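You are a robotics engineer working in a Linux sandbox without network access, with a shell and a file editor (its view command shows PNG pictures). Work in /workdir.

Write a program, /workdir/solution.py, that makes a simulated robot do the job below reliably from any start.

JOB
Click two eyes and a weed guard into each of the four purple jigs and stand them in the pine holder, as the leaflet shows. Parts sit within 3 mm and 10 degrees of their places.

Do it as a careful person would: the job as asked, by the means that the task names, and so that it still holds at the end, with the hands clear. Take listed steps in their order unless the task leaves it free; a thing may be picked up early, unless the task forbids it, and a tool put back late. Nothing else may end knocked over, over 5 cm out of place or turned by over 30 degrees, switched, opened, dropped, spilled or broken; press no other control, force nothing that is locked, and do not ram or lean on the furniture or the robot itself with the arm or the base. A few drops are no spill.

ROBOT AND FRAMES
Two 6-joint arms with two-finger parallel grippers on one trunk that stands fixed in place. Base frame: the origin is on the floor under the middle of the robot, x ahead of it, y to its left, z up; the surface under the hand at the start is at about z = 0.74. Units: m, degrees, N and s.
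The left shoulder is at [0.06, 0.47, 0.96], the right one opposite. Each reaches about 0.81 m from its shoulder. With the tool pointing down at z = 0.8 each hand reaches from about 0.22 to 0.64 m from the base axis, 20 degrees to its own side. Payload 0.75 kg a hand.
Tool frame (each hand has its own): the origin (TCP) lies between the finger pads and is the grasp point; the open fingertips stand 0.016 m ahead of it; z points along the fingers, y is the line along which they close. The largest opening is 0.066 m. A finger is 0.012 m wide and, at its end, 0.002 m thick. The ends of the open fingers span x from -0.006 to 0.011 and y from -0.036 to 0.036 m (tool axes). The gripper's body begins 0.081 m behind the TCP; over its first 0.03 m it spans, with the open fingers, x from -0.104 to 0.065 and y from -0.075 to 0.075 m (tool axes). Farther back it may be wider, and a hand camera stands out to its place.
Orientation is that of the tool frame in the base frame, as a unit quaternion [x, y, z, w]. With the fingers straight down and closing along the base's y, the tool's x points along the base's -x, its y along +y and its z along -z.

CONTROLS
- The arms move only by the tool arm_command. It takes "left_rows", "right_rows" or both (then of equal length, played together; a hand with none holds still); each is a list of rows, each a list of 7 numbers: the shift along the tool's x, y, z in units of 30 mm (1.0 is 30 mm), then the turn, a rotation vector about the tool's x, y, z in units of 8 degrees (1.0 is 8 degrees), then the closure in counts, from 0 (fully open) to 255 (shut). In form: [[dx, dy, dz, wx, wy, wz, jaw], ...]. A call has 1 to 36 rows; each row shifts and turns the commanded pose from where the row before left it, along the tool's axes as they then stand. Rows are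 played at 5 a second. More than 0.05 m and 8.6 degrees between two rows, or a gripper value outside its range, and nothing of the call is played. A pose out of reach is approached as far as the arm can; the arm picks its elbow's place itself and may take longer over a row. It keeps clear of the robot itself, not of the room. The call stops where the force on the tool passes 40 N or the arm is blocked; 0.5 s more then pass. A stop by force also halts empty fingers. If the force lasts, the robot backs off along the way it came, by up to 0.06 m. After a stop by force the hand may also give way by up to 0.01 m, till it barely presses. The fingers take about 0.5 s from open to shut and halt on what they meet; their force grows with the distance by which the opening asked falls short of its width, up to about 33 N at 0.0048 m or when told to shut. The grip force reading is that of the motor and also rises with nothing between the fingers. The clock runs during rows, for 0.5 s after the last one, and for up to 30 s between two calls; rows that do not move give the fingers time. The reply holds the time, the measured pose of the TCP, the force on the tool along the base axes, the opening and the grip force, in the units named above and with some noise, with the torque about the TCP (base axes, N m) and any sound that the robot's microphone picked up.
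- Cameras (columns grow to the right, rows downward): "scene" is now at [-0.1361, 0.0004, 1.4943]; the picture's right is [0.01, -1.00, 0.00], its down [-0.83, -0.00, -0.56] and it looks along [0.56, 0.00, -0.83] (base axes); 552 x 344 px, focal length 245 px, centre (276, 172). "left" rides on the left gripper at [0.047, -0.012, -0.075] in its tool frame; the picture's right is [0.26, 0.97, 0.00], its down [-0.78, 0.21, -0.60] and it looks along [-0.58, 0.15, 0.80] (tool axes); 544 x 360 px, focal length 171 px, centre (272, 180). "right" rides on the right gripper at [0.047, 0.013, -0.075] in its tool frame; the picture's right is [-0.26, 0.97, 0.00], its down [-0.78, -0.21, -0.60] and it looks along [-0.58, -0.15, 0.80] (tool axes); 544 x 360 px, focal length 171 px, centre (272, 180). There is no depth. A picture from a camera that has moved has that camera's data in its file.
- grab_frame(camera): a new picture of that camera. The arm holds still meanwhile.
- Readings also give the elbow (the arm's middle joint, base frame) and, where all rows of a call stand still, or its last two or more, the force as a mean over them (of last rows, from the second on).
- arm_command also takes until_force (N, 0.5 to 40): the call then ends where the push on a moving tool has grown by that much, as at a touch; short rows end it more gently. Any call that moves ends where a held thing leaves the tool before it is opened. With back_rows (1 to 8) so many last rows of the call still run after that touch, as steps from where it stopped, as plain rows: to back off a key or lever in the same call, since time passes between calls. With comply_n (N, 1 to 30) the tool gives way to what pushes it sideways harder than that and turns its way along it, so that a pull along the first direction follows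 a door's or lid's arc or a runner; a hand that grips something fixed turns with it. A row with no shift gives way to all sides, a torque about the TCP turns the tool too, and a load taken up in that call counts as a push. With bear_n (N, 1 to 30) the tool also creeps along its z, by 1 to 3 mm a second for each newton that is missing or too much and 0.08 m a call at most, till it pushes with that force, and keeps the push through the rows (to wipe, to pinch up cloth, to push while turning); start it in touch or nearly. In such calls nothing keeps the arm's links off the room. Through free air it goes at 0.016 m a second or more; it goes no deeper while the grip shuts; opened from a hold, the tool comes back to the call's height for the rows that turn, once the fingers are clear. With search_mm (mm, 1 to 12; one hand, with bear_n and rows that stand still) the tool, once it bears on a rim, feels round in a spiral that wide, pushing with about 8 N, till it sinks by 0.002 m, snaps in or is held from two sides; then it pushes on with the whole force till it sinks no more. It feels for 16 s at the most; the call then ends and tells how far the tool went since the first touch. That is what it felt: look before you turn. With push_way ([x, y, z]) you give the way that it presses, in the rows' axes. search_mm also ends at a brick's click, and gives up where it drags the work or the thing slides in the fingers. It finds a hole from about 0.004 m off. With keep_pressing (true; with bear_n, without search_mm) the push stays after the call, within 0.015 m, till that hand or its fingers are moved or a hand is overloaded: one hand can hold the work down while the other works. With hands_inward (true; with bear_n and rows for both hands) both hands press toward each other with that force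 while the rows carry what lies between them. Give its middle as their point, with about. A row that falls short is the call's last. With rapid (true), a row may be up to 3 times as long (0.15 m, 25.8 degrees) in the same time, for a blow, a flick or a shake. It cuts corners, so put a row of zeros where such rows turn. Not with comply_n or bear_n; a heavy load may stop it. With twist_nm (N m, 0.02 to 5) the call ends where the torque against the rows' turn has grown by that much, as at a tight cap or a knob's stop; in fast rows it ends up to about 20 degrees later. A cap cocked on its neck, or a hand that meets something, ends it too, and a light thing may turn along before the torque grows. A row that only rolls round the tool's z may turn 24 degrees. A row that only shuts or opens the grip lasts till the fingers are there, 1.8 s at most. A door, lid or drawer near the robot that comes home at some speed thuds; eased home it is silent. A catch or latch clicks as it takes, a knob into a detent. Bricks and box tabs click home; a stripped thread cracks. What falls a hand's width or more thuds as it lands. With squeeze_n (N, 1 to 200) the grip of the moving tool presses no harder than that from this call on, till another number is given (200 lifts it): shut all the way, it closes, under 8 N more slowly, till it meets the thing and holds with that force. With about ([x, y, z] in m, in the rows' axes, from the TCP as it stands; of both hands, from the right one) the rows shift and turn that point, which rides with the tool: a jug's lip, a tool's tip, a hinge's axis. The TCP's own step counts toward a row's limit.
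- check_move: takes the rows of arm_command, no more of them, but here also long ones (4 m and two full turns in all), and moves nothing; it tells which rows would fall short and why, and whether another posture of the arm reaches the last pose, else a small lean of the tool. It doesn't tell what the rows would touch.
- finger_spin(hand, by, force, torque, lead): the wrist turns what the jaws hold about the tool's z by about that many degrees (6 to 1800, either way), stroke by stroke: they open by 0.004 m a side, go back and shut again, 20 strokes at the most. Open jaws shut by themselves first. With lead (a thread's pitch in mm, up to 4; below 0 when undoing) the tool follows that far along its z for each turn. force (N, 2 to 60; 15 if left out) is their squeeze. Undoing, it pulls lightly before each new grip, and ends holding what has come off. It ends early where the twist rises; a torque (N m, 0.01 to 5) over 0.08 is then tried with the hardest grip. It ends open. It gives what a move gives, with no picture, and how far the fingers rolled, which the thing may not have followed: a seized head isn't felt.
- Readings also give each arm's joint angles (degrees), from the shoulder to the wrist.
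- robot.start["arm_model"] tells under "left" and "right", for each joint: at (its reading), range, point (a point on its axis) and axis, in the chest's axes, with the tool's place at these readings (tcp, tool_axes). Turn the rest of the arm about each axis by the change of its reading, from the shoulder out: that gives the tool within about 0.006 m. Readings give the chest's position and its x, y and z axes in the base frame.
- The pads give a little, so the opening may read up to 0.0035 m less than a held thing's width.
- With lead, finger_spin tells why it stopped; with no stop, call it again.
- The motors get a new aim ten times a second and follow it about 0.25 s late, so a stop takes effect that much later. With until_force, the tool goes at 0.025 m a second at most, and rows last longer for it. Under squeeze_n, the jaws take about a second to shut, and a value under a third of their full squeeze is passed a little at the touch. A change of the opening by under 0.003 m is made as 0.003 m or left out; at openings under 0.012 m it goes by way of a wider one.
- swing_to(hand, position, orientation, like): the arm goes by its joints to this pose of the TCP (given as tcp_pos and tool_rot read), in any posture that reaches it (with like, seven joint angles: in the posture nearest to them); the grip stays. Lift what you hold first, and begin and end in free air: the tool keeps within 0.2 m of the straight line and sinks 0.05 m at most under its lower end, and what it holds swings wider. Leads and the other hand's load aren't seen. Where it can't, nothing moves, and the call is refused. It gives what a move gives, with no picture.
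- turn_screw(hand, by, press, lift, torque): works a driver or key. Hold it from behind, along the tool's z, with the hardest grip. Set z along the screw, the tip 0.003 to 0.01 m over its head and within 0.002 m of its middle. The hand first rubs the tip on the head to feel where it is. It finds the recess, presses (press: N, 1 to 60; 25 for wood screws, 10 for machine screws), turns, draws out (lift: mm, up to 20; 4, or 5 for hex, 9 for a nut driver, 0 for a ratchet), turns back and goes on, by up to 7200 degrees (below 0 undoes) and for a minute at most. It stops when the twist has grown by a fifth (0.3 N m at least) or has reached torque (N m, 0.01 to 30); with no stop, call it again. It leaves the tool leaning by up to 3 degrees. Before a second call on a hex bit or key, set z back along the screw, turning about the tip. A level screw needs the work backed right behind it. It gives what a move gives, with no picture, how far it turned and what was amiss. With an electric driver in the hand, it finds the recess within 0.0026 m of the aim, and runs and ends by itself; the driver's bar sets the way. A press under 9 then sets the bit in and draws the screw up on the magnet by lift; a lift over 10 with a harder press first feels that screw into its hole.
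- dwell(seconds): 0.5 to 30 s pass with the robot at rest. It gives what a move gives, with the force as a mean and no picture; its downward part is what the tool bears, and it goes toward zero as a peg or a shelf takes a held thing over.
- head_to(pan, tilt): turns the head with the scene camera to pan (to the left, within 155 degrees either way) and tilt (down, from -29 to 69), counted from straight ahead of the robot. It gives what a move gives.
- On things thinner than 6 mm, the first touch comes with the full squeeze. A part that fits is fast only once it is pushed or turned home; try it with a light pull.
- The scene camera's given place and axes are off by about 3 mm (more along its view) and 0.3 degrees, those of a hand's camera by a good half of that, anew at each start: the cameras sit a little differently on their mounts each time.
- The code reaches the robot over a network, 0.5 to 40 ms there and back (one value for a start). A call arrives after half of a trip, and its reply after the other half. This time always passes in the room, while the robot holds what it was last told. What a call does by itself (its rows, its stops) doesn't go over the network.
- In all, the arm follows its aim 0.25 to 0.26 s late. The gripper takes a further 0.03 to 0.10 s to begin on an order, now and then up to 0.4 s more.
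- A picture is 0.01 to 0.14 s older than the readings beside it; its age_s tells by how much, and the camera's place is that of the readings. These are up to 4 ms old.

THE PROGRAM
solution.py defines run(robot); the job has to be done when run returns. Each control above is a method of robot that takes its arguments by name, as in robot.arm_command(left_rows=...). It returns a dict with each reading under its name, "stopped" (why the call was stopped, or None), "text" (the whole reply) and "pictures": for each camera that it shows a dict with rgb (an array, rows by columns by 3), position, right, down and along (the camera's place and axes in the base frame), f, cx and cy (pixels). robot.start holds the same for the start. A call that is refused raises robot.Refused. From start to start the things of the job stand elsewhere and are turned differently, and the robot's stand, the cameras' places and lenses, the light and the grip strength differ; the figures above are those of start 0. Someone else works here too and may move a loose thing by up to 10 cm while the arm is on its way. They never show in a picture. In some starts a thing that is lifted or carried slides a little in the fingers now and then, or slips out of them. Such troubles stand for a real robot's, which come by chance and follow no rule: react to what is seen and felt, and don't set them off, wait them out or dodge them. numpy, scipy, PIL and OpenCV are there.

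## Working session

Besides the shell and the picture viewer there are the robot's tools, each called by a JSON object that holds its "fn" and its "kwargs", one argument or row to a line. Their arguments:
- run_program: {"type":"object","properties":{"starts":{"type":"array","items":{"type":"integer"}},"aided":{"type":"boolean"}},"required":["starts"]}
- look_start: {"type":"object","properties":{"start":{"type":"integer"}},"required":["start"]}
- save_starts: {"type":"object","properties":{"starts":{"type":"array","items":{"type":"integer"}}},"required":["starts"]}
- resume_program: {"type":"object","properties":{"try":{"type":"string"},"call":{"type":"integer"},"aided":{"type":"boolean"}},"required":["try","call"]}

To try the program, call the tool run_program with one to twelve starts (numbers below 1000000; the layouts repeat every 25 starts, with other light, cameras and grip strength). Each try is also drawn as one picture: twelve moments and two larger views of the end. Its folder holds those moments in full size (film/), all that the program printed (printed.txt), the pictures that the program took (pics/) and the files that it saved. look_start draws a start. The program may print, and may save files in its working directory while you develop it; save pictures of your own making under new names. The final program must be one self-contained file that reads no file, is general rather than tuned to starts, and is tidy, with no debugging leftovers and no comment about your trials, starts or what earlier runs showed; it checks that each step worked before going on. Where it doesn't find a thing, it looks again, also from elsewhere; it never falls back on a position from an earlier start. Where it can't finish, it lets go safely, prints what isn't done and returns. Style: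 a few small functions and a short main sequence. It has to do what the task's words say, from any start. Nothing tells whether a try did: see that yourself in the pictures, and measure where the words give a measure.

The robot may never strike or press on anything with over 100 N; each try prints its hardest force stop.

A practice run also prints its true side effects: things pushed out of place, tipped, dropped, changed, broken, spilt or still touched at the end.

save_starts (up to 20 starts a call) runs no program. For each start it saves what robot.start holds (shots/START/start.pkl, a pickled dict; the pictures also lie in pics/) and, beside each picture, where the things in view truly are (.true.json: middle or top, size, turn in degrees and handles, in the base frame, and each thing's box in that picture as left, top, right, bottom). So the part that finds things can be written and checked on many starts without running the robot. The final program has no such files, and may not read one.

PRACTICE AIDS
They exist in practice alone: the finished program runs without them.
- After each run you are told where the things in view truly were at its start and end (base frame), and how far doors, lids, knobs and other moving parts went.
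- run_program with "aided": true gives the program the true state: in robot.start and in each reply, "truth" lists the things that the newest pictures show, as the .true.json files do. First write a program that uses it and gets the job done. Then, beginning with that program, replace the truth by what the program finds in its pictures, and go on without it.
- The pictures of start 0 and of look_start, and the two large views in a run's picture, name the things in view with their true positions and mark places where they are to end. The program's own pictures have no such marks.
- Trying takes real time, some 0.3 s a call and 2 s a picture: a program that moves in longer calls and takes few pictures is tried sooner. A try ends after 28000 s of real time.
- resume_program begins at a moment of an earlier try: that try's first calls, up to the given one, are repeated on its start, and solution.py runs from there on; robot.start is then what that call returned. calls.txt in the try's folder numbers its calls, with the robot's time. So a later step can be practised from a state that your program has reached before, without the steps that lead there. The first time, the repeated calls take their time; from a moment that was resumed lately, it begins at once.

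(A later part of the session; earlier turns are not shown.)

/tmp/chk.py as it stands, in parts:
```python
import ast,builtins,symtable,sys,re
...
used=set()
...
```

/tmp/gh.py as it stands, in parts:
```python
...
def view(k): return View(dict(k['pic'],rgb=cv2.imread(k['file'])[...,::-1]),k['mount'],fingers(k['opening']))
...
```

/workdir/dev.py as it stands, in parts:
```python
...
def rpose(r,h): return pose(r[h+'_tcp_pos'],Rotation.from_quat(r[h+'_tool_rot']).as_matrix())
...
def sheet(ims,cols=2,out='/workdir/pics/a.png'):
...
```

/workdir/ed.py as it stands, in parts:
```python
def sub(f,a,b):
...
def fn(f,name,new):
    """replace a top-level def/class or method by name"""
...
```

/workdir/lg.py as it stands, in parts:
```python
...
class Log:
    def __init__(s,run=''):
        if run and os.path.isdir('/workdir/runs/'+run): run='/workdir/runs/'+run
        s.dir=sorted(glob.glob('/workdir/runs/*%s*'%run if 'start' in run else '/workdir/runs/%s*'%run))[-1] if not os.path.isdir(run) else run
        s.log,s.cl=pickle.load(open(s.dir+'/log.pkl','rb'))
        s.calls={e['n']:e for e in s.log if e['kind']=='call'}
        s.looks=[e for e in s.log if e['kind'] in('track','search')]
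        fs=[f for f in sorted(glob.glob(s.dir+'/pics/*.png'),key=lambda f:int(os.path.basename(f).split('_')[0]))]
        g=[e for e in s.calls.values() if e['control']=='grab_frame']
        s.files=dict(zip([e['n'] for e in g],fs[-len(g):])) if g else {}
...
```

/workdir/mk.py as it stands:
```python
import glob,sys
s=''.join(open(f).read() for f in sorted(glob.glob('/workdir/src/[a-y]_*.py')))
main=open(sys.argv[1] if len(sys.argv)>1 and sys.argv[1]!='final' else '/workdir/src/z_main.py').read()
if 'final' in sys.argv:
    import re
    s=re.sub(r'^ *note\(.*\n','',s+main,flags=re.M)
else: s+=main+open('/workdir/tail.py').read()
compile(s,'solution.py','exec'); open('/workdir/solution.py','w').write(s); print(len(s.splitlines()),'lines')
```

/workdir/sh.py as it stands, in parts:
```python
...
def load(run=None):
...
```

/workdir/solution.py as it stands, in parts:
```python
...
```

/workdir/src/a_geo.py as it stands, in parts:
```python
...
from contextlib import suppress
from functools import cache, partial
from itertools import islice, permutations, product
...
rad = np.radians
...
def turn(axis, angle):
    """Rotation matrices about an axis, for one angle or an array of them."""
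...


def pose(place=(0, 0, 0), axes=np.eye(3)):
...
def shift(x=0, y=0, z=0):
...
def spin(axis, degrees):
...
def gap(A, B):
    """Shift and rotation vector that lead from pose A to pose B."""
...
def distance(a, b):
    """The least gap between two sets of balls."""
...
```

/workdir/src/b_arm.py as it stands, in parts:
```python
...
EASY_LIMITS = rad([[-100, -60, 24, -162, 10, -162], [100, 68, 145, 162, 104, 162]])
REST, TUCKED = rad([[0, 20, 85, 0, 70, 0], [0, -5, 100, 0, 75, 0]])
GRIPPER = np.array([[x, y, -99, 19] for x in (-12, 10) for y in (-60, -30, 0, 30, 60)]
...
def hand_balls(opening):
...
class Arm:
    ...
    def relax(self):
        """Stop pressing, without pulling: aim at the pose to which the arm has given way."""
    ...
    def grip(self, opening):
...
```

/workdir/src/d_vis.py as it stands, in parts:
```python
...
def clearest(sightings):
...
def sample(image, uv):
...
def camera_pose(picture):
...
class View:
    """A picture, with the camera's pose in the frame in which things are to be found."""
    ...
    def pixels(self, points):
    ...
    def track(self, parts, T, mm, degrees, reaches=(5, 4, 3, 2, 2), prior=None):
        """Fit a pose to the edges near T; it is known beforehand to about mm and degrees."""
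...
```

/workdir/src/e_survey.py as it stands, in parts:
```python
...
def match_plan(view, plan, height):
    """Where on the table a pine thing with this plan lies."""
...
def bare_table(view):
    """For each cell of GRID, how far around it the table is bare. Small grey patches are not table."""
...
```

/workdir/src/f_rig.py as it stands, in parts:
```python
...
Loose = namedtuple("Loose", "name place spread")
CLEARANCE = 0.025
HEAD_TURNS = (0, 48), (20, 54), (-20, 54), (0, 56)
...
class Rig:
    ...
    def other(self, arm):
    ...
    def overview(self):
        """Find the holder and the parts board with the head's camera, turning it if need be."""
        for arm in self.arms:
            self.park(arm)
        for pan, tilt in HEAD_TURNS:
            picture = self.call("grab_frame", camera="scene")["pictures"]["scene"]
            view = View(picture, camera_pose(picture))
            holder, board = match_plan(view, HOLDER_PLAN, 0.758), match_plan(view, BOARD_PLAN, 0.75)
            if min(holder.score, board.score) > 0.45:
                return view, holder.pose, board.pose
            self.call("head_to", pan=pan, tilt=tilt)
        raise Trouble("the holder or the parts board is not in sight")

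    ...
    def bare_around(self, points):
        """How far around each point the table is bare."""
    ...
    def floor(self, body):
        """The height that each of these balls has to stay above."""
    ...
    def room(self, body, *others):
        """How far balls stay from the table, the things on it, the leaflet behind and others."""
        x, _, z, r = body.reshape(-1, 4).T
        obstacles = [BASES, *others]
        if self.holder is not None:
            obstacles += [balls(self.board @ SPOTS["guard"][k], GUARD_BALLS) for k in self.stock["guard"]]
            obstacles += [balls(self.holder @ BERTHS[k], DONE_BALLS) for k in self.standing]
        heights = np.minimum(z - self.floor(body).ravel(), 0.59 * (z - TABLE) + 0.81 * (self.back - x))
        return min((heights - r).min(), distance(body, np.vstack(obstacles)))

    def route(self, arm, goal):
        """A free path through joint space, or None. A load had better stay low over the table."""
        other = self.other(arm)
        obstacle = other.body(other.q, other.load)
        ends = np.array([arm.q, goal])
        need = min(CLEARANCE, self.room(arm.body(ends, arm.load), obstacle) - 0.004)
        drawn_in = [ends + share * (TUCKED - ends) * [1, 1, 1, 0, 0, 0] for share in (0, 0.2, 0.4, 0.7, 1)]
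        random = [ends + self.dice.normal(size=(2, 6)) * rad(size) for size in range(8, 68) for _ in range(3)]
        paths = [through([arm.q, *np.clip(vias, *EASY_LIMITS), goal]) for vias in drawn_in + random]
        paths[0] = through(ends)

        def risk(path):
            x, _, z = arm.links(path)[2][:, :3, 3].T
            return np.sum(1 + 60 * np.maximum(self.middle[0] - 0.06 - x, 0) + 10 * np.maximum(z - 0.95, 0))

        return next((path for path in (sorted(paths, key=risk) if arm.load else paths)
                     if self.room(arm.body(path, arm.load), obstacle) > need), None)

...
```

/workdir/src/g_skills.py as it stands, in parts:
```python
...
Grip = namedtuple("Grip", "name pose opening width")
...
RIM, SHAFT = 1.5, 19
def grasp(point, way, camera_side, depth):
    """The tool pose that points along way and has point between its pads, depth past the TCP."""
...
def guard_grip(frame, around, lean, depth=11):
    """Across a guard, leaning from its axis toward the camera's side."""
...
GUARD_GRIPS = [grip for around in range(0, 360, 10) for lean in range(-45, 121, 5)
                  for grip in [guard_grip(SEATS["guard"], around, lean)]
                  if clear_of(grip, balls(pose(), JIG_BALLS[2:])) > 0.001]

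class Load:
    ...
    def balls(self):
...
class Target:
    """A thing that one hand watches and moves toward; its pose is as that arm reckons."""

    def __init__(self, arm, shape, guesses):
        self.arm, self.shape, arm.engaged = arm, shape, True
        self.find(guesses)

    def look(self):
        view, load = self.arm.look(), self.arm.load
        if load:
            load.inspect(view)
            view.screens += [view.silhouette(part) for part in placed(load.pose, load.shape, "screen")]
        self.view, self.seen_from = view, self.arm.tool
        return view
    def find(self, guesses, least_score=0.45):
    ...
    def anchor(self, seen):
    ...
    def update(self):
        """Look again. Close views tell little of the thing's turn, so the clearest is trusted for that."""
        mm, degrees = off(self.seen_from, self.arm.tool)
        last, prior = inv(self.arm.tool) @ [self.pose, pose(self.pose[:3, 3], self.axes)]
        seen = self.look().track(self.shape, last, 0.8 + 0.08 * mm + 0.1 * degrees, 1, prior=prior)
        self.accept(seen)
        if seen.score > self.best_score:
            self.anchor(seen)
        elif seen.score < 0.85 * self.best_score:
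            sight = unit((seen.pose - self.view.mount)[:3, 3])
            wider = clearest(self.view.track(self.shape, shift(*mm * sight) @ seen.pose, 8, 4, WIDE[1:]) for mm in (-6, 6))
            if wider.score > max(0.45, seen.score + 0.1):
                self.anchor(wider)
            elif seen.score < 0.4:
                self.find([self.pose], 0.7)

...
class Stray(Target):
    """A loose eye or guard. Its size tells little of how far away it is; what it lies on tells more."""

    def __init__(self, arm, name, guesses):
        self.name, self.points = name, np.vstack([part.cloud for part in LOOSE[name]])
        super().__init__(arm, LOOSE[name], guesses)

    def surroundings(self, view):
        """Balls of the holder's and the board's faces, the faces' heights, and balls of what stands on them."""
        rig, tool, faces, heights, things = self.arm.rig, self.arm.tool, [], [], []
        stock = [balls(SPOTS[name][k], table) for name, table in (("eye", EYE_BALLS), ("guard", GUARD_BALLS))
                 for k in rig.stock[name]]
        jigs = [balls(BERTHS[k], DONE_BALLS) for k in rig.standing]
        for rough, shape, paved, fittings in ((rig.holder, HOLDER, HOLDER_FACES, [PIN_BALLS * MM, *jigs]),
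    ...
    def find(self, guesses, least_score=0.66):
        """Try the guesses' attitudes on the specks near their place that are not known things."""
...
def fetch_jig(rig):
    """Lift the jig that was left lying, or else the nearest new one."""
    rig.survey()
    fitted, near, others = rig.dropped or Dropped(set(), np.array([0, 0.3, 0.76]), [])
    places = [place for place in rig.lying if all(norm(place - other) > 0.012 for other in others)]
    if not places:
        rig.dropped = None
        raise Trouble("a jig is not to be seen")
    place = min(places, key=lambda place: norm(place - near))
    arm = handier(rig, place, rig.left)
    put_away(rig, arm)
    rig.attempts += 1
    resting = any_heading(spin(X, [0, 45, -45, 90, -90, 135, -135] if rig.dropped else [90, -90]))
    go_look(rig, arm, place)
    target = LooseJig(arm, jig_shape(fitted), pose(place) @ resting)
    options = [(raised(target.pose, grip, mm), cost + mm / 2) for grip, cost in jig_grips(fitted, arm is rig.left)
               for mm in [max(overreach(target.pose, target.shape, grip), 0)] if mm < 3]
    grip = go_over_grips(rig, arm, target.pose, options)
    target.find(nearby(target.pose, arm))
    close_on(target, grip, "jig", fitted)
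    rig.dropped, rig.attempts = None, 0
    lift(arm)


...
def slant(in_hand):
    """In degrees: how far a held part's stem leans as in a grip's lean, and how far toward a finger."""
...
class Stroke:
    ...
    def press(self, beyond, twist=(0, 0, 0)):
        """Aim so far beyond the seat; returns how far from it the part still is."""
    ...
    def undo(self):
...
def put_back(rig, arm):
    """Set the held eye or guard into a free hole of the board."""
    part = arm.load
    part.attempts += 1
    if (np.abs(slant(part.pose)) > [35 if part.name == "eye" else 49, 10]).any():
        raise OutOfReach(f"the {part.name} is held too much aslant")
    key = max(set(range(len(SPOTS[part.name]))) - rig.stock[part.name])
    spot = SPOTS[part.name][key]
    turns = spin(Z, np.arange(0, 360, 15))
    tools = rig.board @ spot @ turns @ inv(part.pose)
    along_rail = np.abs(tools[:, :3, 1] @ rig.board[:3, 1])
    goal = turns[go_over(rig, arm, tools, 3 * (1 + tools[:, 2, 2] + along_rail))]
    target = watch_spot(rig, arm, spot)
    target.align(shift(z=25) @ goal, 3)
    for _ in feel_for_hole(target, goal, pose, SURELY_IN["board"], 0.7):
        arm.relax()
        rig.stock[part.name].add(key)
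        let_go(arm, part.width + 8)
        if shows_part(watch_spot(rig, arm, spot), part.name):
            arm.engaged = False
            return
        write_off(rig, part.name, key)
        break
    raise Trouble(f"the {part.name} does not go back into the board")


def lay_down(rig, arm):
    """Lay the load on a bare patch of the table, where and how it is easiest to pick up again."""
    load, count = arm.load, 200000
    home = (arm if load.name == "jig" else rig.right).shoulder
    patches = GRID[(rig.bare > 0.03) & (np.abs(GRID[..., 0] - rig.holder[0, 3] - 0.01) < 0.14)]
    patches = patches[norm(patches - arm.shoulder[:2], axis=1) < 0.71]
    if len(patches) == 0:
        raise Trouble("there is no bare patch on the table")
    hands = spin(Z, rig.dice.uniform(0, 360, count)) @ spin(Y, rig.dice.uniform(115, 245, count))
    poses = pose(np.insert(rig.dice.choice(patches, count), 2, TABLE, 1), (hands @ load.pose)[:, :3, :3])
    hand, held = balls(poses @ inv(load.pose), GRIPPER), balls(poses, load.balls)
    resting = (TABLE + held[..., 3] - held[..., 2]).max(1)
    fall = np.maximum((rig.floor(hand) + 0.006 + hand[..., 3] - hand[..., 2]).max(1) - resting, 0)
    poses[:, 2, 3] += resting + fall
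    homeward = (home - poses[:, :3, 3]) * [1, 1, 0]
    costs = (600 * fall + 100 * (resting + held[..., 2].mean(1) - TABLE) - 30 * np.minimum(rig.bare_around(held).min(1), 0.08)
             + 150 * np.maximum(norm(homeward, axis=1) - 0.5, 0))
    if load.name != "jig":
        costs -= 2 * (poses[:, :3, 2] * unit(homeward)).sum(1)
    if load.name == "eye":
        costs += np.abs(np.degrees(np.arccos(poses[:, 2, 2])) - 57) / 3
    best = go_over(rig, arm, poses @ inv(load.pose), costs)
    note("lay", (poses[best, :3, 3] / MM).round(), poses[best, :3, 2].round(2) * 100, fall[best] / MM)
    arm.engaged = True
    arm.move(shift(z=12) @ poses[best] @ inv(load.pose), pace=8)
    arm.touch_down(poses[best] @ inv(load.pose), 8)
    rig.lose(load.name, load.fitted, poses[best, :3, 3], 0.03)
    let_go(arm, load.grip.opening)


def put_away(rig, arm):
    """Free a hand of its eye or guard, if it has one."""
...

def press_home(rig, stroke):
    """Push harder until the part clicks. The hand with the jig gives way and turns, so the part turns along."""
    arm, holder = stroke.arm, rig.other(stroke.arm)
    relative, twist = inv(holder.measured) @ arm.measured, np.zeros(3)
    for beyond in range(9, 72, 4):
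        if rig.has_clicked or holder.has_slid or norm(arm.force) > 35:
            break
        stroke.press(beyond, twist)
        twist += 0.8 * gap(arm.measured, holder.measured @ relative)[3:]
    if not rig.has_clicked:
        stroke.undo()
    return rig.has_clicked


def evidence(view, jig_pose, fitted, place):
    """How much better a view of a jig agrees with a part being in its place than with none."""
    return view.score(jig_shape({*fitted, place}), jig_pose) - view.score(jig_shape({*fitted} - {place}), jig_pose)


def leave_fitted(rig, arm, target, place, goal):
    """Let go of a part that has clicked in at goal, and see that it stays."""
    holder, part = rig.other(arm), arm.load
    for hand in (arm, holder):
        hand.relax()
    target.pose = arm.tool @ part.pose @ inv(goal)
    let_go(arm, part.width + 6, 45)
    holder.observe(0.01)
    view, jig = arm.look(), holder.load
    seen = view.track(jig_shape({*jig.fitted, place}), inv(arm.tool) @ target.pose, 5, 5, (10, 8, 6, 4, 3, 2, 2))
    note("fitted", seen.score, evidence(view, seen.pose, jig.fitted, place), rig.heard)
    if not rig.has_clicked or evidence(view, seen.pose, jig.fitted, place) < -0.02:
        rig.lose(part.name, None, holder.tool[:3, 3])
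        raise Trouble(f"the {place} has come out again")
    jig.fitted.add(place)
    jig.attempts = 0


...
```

```bash
cd /workdir && python mk.py >/dev/null; ls shots | tr '\n' ' '; cat dev.py | head -30; cat > /tmp/pat.py <<'E'
import sys; sys.path.insert(0,'/workdir')
from lg import *
ims=[]
for s in range(25):
    st=pickle.load(open('/workdir/shots/%d/start.pkl'%s,'rb'))
    p=st['pictures']['scene']; v=View(p,camera_pose(p))
    h=match_plan(v,HOLDER_PLAN,0.758).pose; bare=bare_table(v)
    im=sample(v.rgb,v.pixels(np.insert(GRID,2,TABLE,-1))).clip(0,255).astype(np.uint8)
    im=(255*(im/255.)**0.8).astype(np.uint8)
    m=(bare>0.03)&(np.abs(GRID[...,0]-h[0,3]-0.01)<0.14)
    k=m&(np.abs(GRID[...,1]-h[1,3])<0.42)
    im[m]=(im[m]*0.6+np.array([100,0,0])).astype(np.uint8); im[k]=(0,200,0)
    for y in(-0.6,0.6): im[:,int((y*1000+650)/CELL)]=(255,255,0)
    im=np.ascontiguousarray(im[::-1,::-1]); cv2.putText(im,'%d'%s,(3,14),0,0.5,(255,255,0)); ims.append(im)
sheet(ims,5)
E
python /tmp/pat.py
```

```text
0 1 10 11 12 13 14 15 16 17 18 19 2 20 21 22 23 24 3 4 5 6 7 8 9 import glob,pickle,sys,json,time
for _f in sorted(glob.glob('/workdir/src/[a-y]_*.py')): exec(compile(open(_f).read(),_f,'exec'))
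np.set_printoptions(linewidth=220,suppress=True,precision=2)
def fmt(T): return '%s %s'%((T[:3,3]*1e3).round(1),np.degrees(Rotation.from_matrix(T[:3,:3]).as_rotvec()).round(1))
def shot(s): return pickle.load(open(f'/workdir/shots/{s}/start.pkl','rb'))
def rpose(r,h): return pose(r[h+'_tcp_pos'],Rotation.from_quat(r[h+'_tool_rot']).as_matrix())
def draw(rgb,sets=(),crop=None,scale=3,gamma=.7):
    im=np.clip(255*(np.clip(rgb,0,255)/255.)**gamma,0,255).astype(np.uint8)
    x0,y0,x1,y1=crop or (0,0,im.shape[1],im.shape[0])
    im=cv2.resize(im[y0:y1,x0:x1],None,fx=scale,fy=scale,interpolation=cv2.INTER_CUBIC)
    for uv,c in zip(sets,[(0,255,0),(255,0,0),(0,200,255),(255,255,0),(255,0,255),(255,255,255)]*5):
        for u in np.reshape(uv,(-1,2)):
            if np.abs(u).max()<3000: cv2.circle(im,tuple(np.round(((u-[x0,y0]+.5)*scale-.5)*16).astype(int).tolist()),13,c,-1,cv2.LINE_AA,4)
    return im
def overlay(v,items,crop=None,scale=3,text='',rgb=None):
    g=[];b=[]
    for parts,T in items:
        e=v.edges(parts,T); o,s=v.measure(e,2); ok=(np.abs(o)<.9)&(s>8); g.append(e.pixels[ok]); b.append(e.pixels[~ok])
    im=draw(v.rgb if rgb is None else rgb,[np.vstack(g),np.vstack(b)] if g else [],crop,scale)
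    cv2.putText(im,text,(3,14),0,.45,(255,255,0),1); return im
def around(v,T,w=140,h=140):
    c=v.pixels(T[:3,3]); x0=int(np.clip(c[0]-w/2,0,544-w)); y0=int(np.clip(c[1]-h/2,0,360-h)); return x0,y0,x0+w,y0+h
def sheet(ims,cols=2,out='/workdir/pics/a.png'):
    ims=list(ims)
    while len(ims)%cols: ims.append(np.zeros_like(ims[0]))
    cv2.imwrite(out,np.vstack([np.hstack(ims[i:i+cols]) for i in range(0,len(ims),cols)])[...,::-1])
```

View /workdir/pics/a.png

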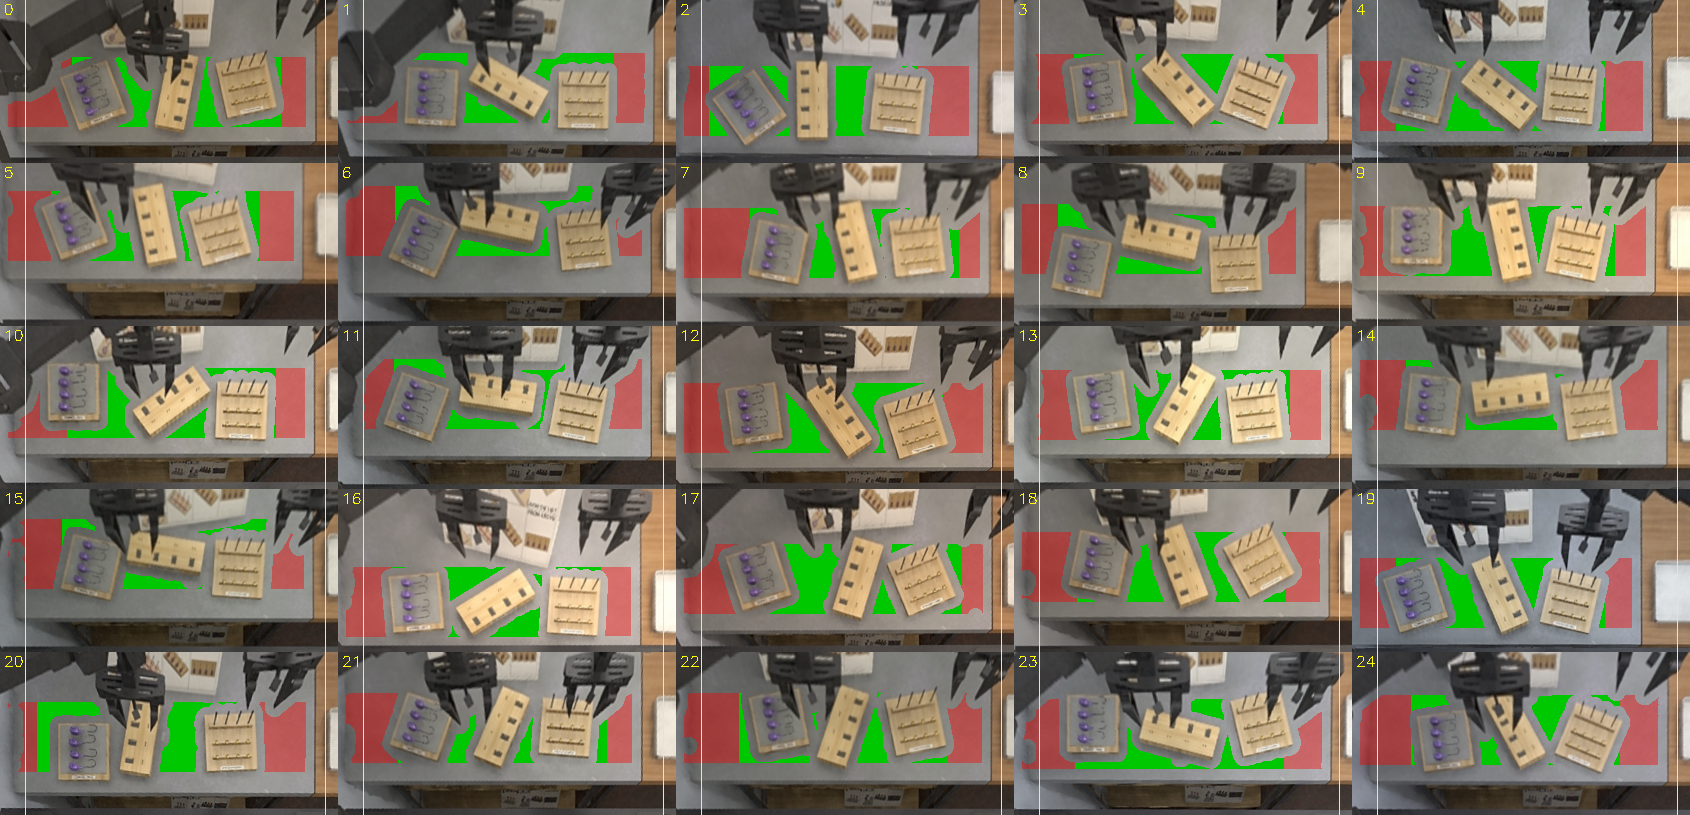

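```bash
cd /workdir && cat > /tmp/side.py <<'E'
import sys; sys.path.insert(0,'/workdir')
from lg import *
from collections import defaultdict
W=defaultdict(list)
for d in sorted(glob.glob('/workdir/runs/03[456]_start*')):
    L=Log(d)
    for e in L.calls.values():
        r=e['r']
        if 'left_tcp_pos' not in r: continue
        for h in('left','right'):
            b=balls(rpose(r,h),hand_balls(20)); y=max((np.abs(b[:,1])+b[:,3]).max(),abs(r[h+'_elbow'][1])+0.035)
            if y>0.565: W[(d[-12:],h,e['tag'])].append(y)
for k,v in W.items(): print(k,len(v),round(max(v),3))
E
python /tmp/side.py; cat ed.py
```

```text
('034_start105', 'left', 'fetch_jig:') 1 0.574
('034_start105', 'right', 'fetch_stray:right,eye') 19 0.601
('034_start107', 'right', 'fetch_stray:right,eye') 59 0.711
('034_start107', 'right', 'lay_down:right') 13 0.696
('034_start112', 'right', 'fetch_stray:right,guard') 25 0.599
('034_start112', 'right', 'lay_down:right') 7 0.571
('034_start116', 'right', 'fetch_stray:right,guard') 5 0.587
('034_start121', 'right', 'lay_down:right') 8 0.624
('035_start203', 'right', 'lay_down:right') 10 0.581
('035_start203', 'right', 'fetch_stray:right,guard') 55 0.638
('035_start205', 'left', 'fetch_jig:') 3 0.607
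('035_start208', 'left', 'fetch_jig:') 3 0.589
('035_start209', 'left', 'fetch_jig:') 4 0.607
('035_start211', 'left', 'fetch_jig:') 1 0.572
('035_start212', 'left', 'fetch_jig:') 1 0.572
('035_start214', 'left', 'fetch_jig:') 1 0.566
('035_start214', 'left', 'lay_down:left') 7 0.654
('035_start219', 'left', 'fetch_jig:') 2 0.625
('035_start219', 'right', 'fetch_stray:right,guard') 26 0.636
('035_start219', 'right', '') 1 0.633
('036_start213', 'right', 'take_over:left') 3 0.571
('036_start213', 'right', '') 1 0.571
('036_start223', 'right', 'put_away:right') 1 0.566
('036_start223', 'right', 'fetch_stray:right,eye') 4 0.615
('036_start223', 'right', '') 4 0.623
('036_start223', 'left', 'lay_down:left') 17 0.657
('036_start223', 'left', '') 1 0.656
('036_start235', 'left', 'fetch_jig:') 3 0.588
('036_start239', 'left', 'fetch_jig:') 1 0.569
('036_start244', 'left', 'fetch_jig:') 1 0.632
def sub(f,a,b):
    f='/workdir/src/'+f if not f.startswith('/') else f
    s=open(f).read(); assert s.count(a)==1,(f,a,s.count(a)); open(f,'w').write(s.replace(a,b))
def fn(f,name,new):
    """replace a top-level def/class or method by name"""
    import re
    f='/workdir/src/'+f; s=open(f).read()
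    m=re.search(r'^( *)(def|class) '+name+r'\b.*?(?=\n\n+(?:(?!\1 )[ ]*[^ \n])|\Z)',s,flags=re.M|re.S); assert m,name
    s=s[:m.start()]+new.strip('\n')+(s[m.end():] or '\n\n\n'); open(f,'w').write(s)
```

```bash
cd /workdir && python - <<'E'
from lg import *
for d in sorted(glob.glob('/workdir/runs/03[3456]_start*')):
    if not os.path.exists(d+'/log.pkl'): continue
    L=Log(d)
    for i,e in enumerate(L.looks):
        if e['fn']=='update' and e['kind']=='track' and e['score']<0.5 and ('stray' in e['tag'] or '034' in d or '033' in d):
            nx=[x['score'] for x in L.looks[i+1:i+3] if x['n']==e['n'] and x['fn'] in('<genexpr>','update')]
            later=[x['score'] for x in L.looks[i+1:i+14] if x['fn']=='update' and x['n']>e['n']][:2]
            if nx: print(d[-12:],e['n'],e['tag'],'%.2f %.2f'%(e['score'],max(nx)),np.round(later,2).tolist())
E
```

```text
033_start105 166 fetch_stray:right,eye 0.12 0.79 [0.84, 0.76]
033_start105 632 take_over:right 0.31 0.90 [0.84, 0.9]
033_start107 113 fetch_stray:left,eye 0.09 0.18 []
033_start107 188 fetch_stray:left,eye 0.32 0.57 [0.32, 0.28]
033_start107 191 fetch_stray:left,eye 0.32 0.28 []
033_start107 458 fit:right,guard 0.20 0.17 [0.58, 0.77]
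033_start107 504 put_away:right 0.42 0.60 []
033_start112 354 fetch_stray:right,eye 0.41 0.68 [0.37, 0.56]
033_start112 356 fetch_stray:right,eye 0.37 0.56 [0.54, 0.45]
033_start112 360 fetch_stray:right,eye 0.45 0.45 [0.4, 0.52]
033_start112 363 fetch_stray:right,eye 0.40 0.52 [0.51, 0.5]
033_start113 452 fetch_stray:right,guard 0.36 0.49 [0.24, 0.26]
033_start113 454 fetch_stray:right,guard 0.24 0.26 []
033_start115 76 fetch_stray:left,eye 0.40 0.60 [0.53, 0.57]
033_start115 85 fetch_stray:left,eye 0.48 0.49 [0.46, 0.52]
033_start115 88 fetch_stray:left,eye 0.46 0.53 [0.4, 0.53]
033_start115 90 fetch_stray:left,eye 0.40 0.53 [0.42, 0.53]
033_start115 93 fetch_stray:left,eye 0.42 0.53 [0.53, 0.48]
033_start115 147 fetch_stray:left,eye 0.49 0.57 [0.56, 0.39]
033_start115 153 fetch_stray:left,eye 0.39 0.44 []
033_start115 160 fetch_stray:left,eye 0.47 0.47 [0.53, 0.42]
033_start115 166 fetch_stray:left,eye 0.42 0.44 []
033_start115 180 fetch_stray:left,eye 0.44 0.53 [0.49, 0.5]
033_start115 187 fetch_stray:left,eye 0.42 0.45 [0.45, 0.54]
033_start115 189 fetch_stray:left,eye 0.45 0.54 [0.51, 0.52]
033_start115 235 fetch_stray:left,eye 0.47 0.58 [0.62, 0.51]
033_start115 247 fetch_stray:left,eye 0.46 0.46 [0.41, 0.46]
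033_start115 250 fetch_stray:left,eye 0.41 0.46 [0.44, 0.55]
033_start115 253 fetch_stray:left,eye 0.44 0.55 [0.52, 0.45]
033_start115 258 fetch_stray:left,eye 0.45 0.44 [0.33, 0.42]
033_start115 261 fetch_stray:left,eye 0.33 0.42 []
033_start115 286 fetch_stray:left,eye 0.46 0.53 [0.46, 0.57]
033_start115 288 fetch_stray:left,eye 0.46 0.57 [0.54, 0.49]
033_start115 292 fetch_stray:left,eye 0.49 0.50 [0.49, 0.61]
033_start115 295 fetch_stray:left,eye 0.49 0.61 [0.22, 0.39]
033_start115 298 fetch_stray:left,eye 0.22 0.39 []
033_start115 304 fetch_stray:left,eye 0.43 0.49 [0.45, 0.49]
033_start115 307 fetch_stray:left,eye 0.45 0.49 [0.39, 0.51]
033_start115 310 fetch_stray:left,eye 0.39 0.51 []
033_start115 333 fetch_stray:left,eye 0.44 0.46 [0.51, 0.42]
033_start115 337 fetch_stray:left,eye 0.40 0.51 []
033_start116 220 fetch_stray:right,eye 0.00 0.06 []
033_start116 393 fetch_stray:right,eye 0.46 0.69 [0.51, 0.67]
034_start105 99 fetch_stray:right,guard 0.44 0.72 [0.52, 0.76]
034_start105 130 fetch_stray:right,guard 0.00 0.02 []
034_start105 240 fetch_stray:right,eye 0.29 0.37 []
034_start105 252 fetch_stray:right,eye 0.18 0.42 []
034_start105 264 fetch_stray:right,eye 0.21 0.44 []
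034_start105 276 fetch_stray:right,eye 0.21 0.54 [0.0, 0.21]
034_start105 278 fetch_stray:right,eye 0.00 0.21 []
034_start105 290 fetch_stray:right,eye 0.21 0.46 [0.0, 0.21]
034_start105 292 fetch_stray:right,eye 0.00 0.21 []
034_start105 382 fetch_stray:right,eye 0.15 0.50 [0.59, 0.43]
034_start105 386 fetch_stray:right,eye 0.43 0.51 [0.57, 0.5]
034_start105 392 fetch_stray:right,eye 0.26 0.58 [0.61, 0.61]
034_start105 447 put_away:right 0.43 0.76 [0.78, 0.77]
034_start107 176 fetch_stray:right,eye 0.00 0.00 []
034_start112 62 fetch_stray:right,guard 0.49 0.51 [0.58, 0.57]
034_start112 75 fetch_stray:right,guard 0.49 0.53 [0.55, 0.52]
034_start112 183 fetch_stray:right,guard 0.48 0.64 []
034_start112 395 fit:right,guard 0.10 0.13 [0.43, 0.9]
034_start112 398 fit:right,guard 0.43 0.90 [0.76, 0.77]
034_start119 96 fetch_stray:left,guard 0.03 0.04 []
034_start119 161 fetch_stray:right,guard 0.49 0.69 [0.47, 0.7]
034_start119 164 fetch_stray:right,guard 0.47 0.70 [0.45, 0.73]
034_start119 166 fetch_stray:right,guard 0.45 0.73 [0.37, 0.61]
034_start119 172 fetch_stray:right,guard 0.37 0.61 []
034_start119 221 fit:right,guard 0.06 0.25 [0.75, 0.69]
034_start119 294 fetch_stray:right,eye 0.46 0.45 [0.47, 0.59]
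034_start119 296 fetch_stray:right,eye 0.47 0.59 [0.33, 0.53]
034_start119 302 fetch_stray:right,eye 0.33 0.53 [0.39, 0.51]
034_start119 305 fetch_stray:right,eye 0.39 0.51 [0.47, 0.46]
034_start119 314 fetch_stray:right,eye 0.44 0.51 [0.37, 0.53]
034_start119 317 fetch_stray:right,eye 0.37 0.53 [0.4, 0.51]
034_start119 321 fetch_stray:right,eye 0.40 0.51 [0.84, 0.8]
034_start121 63 fetch_stray:right,guard 0.42 0.45 [0.3, 0.26]
034_start121 65 fetch_stray:right,guard 0.30 0.26 []
034_start121 77 fetch_stray:right,guard 0.37 0.41 []
034_start121 173 fetch_stray:right,guard 0.32 0.35 []
034_start121 199 fetch_stray:right,guard 0.41 0.43 [0.35, 0.36]
034_start121 201 fetch_stray:right,guard 0.35 0.36 []
034_start121 375 fetch_stray:right,eye 0.42 0.55 [0.55, 0.41]
034_start121 381 fetch_stray:right,eye 0.41 0.51 [0.4, 0.55]
034_start121 384 fetch_stray:right,eye 0.40 0.55 [0.49, 0.51]
034_start123 360 fetch_stray:right,eye 0.48 0.39 [0.6, 0.6]
035_start203 466 fetch_stray:right,guard 0.38 0.87 [0.38, 0.9]
035_start203 469 fetch_stray:right,guard 0.38 0.90 [0.21, 0.21]
035_start203 471 fetch_stray:right,guard 0.21 0.21 []
035_start203 507 fetch_stray:right,guard 0.39 0.91 [0.41, 0.68]
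035_start203 509 fetch_stray:right,guard 0.41 0.68 [0.39, 0.92]
035_start203 511 fetch_stray:right,guard 0.39 0.92 [0.2, 0.16]
035_start203 514 fetch_stray:right,guard 0.20 0.16 []
035_start203 545 fetch_stray:right,guard 0.38 0.28 []
035_start203 577 fetch_stray:right,guard 0.39 0.81 [0.46, 0.9]
035_start203 579 fetch_stray:right,guard 0.46 0.90 [0.42, 0.79]
035_start203 583 fetch_stray:right,guard 0.42 0.79 []
035_start203 606 fetch_stray:right,guard 0.02 0.06 []
035_start214 1285 fetch_stray:right,guard 0.49 0.64 [0.58, 0.57]
035_start219 1392 fetch_stray:right,guard 0.00 0.75 [0.72, 0.7]
035_start219 1719 fetch_stray:right,guard 0.48 0.82 [0.61, 0.81]
035_start219 1759 fetch_stray:right,guard 0.00 0.72 [0.77, 0.72]
```

```bash
cd /workdir && python - <<'E'
from ed import *
sub('g_skills.py','''    """A thing that one hand watches and moves toward; its pose is as that arm reckons."""

''','''    """A thing that one hand watches and moves toward; its pose is as that arm reckons."""

    LOST_SCORE, REGAINED_SCORE = 0.45, 0.6

''')
sub('g_skills.py','''            wider = clearest(self.view.track(self.shape, shift(*mm * sight) @ seen.pose, 8, 4, WIDE[1:]) for mm in (-6, 6))
            if wider.score > max(0.45, seen.score + 0.1):
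                self.anchor(wider)
            elif seen.score < 0.4:
                self.find([self.pose], 0.7)''','''            guesses = [shift(*mm * sight) @ seen.pose for mm in (-6, 6)]
            wider = clearest(self.view.track(self.shape, guess, 8, 4, WIDE[1:]) for guess in guesses)
            if wider.score > max(self.REGAINED_SCORE, seen.score + 0.1):
                self.anchor(wider)
            elif seen.score < self.LOST_SCORE:
                self.find([self.arm.tool @ last, self.pose], 0.7)''')
sub('g_skills.py','''what it lies on tells more."""

''','''what it lies on tells more."""

    LOST_SCORE, REGAINED_SCORE = 0.4, 0.45

''')
fn('g_skills.py','press_home','''
def press_home(rig, stroke):
    """Push harder until the part clicks. The hand with the jig gives way and turns, so the part turns along.

    A guard that leans unseen in the fingers jams in its hole, so at last it is rocked.
    """
    arm, holder = stroke.arm, rig.other(stroke.arm)
    part, in_hand = arm.load, arm.load.pose
    relative, twist = inv(holder.measured) @ arm.measured @ in_hand, np.zeros(3)
    pushes = [(beyond, 0) for beyond in range(9, 72, 4)]
    if part.name == "guard":
        pushes += [(61, lean) for lean in (4, 8, 12, 4, -4, -8, -12, 0)]
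    for beyond, lean in pushes:
        if rig.has_clicked or holder.has_slid or norm(arm.force) > 35:
            break
        part.pose = pose(in_hand[:3, 3], turn(Y, rad(lean)) @ in_hand[:3, :3])
        stroke.press(beyond, twist)
        twist += 0.8 * gap(arm.measured @ part.pose, holder.measured @ relative)[3:]
    if not rig.has_clicked:
        part.pose = in_hand
        stroke.undo()
    return rig.has_clicked
''')
sub('g_skills.py','''    for hand in (arm, holder):
        hand.relax()
    target.pose = arm.tool @ part.pose @ inv(goal)
''','''    arm.relax()
    target.pose = arm.tool @ part.pose @ inv(goal)
    arm.grip(part.width + 6)
    holder.relax()
''')
sub('g_skills.py','''    patches = GRID[(rig.bare > 0.03) & (np.abs(GRID[..., 0] - rig.holder[0, 3] - 0.01) < 0.14)]''',
'''    patches = GRID[(rig.bare > 0.03) & (np.abs(GRID - [rig.holder[0, 3] + 0.01, 0]) < [0.14, 0.46]).all(-1)]''')
sub('f_rig.py','''the leaflet behind and others."""
        x, _, z, r =''','''the leaflet behind, the sides and others."""
        x, y, z, r =''')
sub('f_rig.py','''        heights = np.minimum(z - self.floor(body).ravel(), 0.59 * (z - TABLE) + 0.81 * (self.back - x))
        return min((heights - r).min(), distance(body, np.vstack(obstacles)))''',
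'''        gaps = [z - self.floor(body).ravel(), 0.59 * (z - TABLE) + 0.81 * (self.back - x), HALF_WIDTH - np.abs(y)]
        return min((gaps - r).min(), distance(body, np.vstack(obstacles)))''')
sub('f_rig.py','CLEARANCE = 0.025','CLEARANCE, HALF_WIDTH = 0.025, 0.61')
sub('f_rig.py','np.clip(vias, *EASY_LIMITS)','np.clip(vias, *VIA_LIMITS)')
sub('b_arm.py','''REST, TUCKED =''','''VIA_LIMITS = rad([[-100, -60, 48, -162, 10, -162], [100, 68, 145, 162, 104, 162]])
REST, TUCKED =''')
sub('z_main.py','''            put_away(rig, arm)


def assemble''','''            arm.load.attempts = 2
            put_away(rig, arm)


def assemble''')
sub('a_geo.py','import cache, partial','import cache')
E
python mk.py final; python /tmp/chk.py; awk 'length>120{print FILENAME": "FNR": "$0}' solution.py; cat mk.py
python - <<'E'
import sys; sys.path.insert(0,'/workdir')
from dev import *
# sign check: in-hand pose for lean 30 turned by +8 about Y
T=inv(guard_grip(pose(),180,30).pose); print(slant(T), slant(pose(T[:3,3],turn(Y,rad(8))@T[:3,:3])))
E
```

```text
1856 lines
unused local a lathe
unused local rim slab
unused local z paving
unused local ys paving
unused local T placed
unused local role placed
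unused local opening fingers
unused local hiding edges
unused local i genexpr
unused local pivot regain
unused local taken survey
unused local middle inspect_guard
unused local axes inspect_guard
unused local sight update
unused local doubt surroundings
unused local way nearby
unused local by_head jig_grips
unused local others fetch_jig
unused local jig watch_berth
unused globals set()
unused def run
long lines [918, 1277, 1485]
solution.py: 918:     return Grip("guard", frame @ spin(Z, around) @ shift(z=SHAFT) @ spin(Y, lean) @ grasp([0, 0, 0], -Z, X, depth), 18, 4.5)
solution.py: 1277:     options += [(neck_grip(roll, lean, 12, 17), 5 * by_head) for roll in range(0, 360, 10) for lean in range(-10, 41, 10)]
solution.py: 1485:     costs = (600 * fall + 100 * (resting + held[..., 2].mean(1) - TABLE) - 30 * np.minimum(rig.bare_around(held).min(1), 0.08)
import glob,sys
s=''.join(open(f).read() for f in sorted(glob.glob('/workdir/src/[a-y]_*.py')))
main=open(sys.argv[1] if len(sys.argv)>1 and sys.argv[1]!='final' else '/workdir/src/z_main.py').read()
if 'final' in sys.argv:
    import re
    s=re.sub(r'^ *note\(.*\n','',s+main,flags=re.M)
else: s+=main+open('/workdir/tail.py').read()
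compile(s,'solution.py','exec'); open('/workdir/solution.py','w').write(s); print(len(s.splitlines()),'lines')
[30.  0.] [38.  0.]
```

```bash
cd /workdir && python - <<'E'
from ed import *
sub('g_skills.py','''    return Grip("guard", frame @ spin(Z, around) @ shift(z=SHAFT) @ spin(Y, lean) @ grasp([0, 0, 0], -Z, X, depth), 18, 4.5)''',
'''    T = frame @ spin(Z, around) @ shift(z=SHAFT) @ spin(Y, lean) @ grasp([0, 0, 0], -Z, X, depth)
    return Grip("guard", T, 18, 4.5)''')
sub('g_skills.py','''5 * by_head) for roll in range(0, 360, 10) for lean in range(-10, 41, 10)]''','''5 * by_head)
                for roll in range(0, 360, 10) for lean in range(-10, 41, 10)]''')
sub('g_skills.py','''    costs = (600 * fall + 100 * (resting + held[..., 2].mean(1) - TABLE) - 30 * np.minimum(rig.bare_around(held).min(1), 0.08)
             + 150''','''    costs = (600 * fall + 100 * (resting + held[..., 2].mean(1) - TABLE)
             - 30 * np.minimum(rig.bare_around(held).min(1), 0.08) + 150''')
sub('g_skills.py','''                  for grip in [guard_grip(SEATS["guard"], around, lean)]
                  if clear_of''','''               for grip in [guard_grip(SEATS["guard"], around, lean)]
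               if clear_of''')
E
python mk.py final; awk 'length>120{print FILENAME": "FNR": "$0}' solution.py; python mk.py; cp -r src old/src10
```

```text
1858 lines
1921 lines
```

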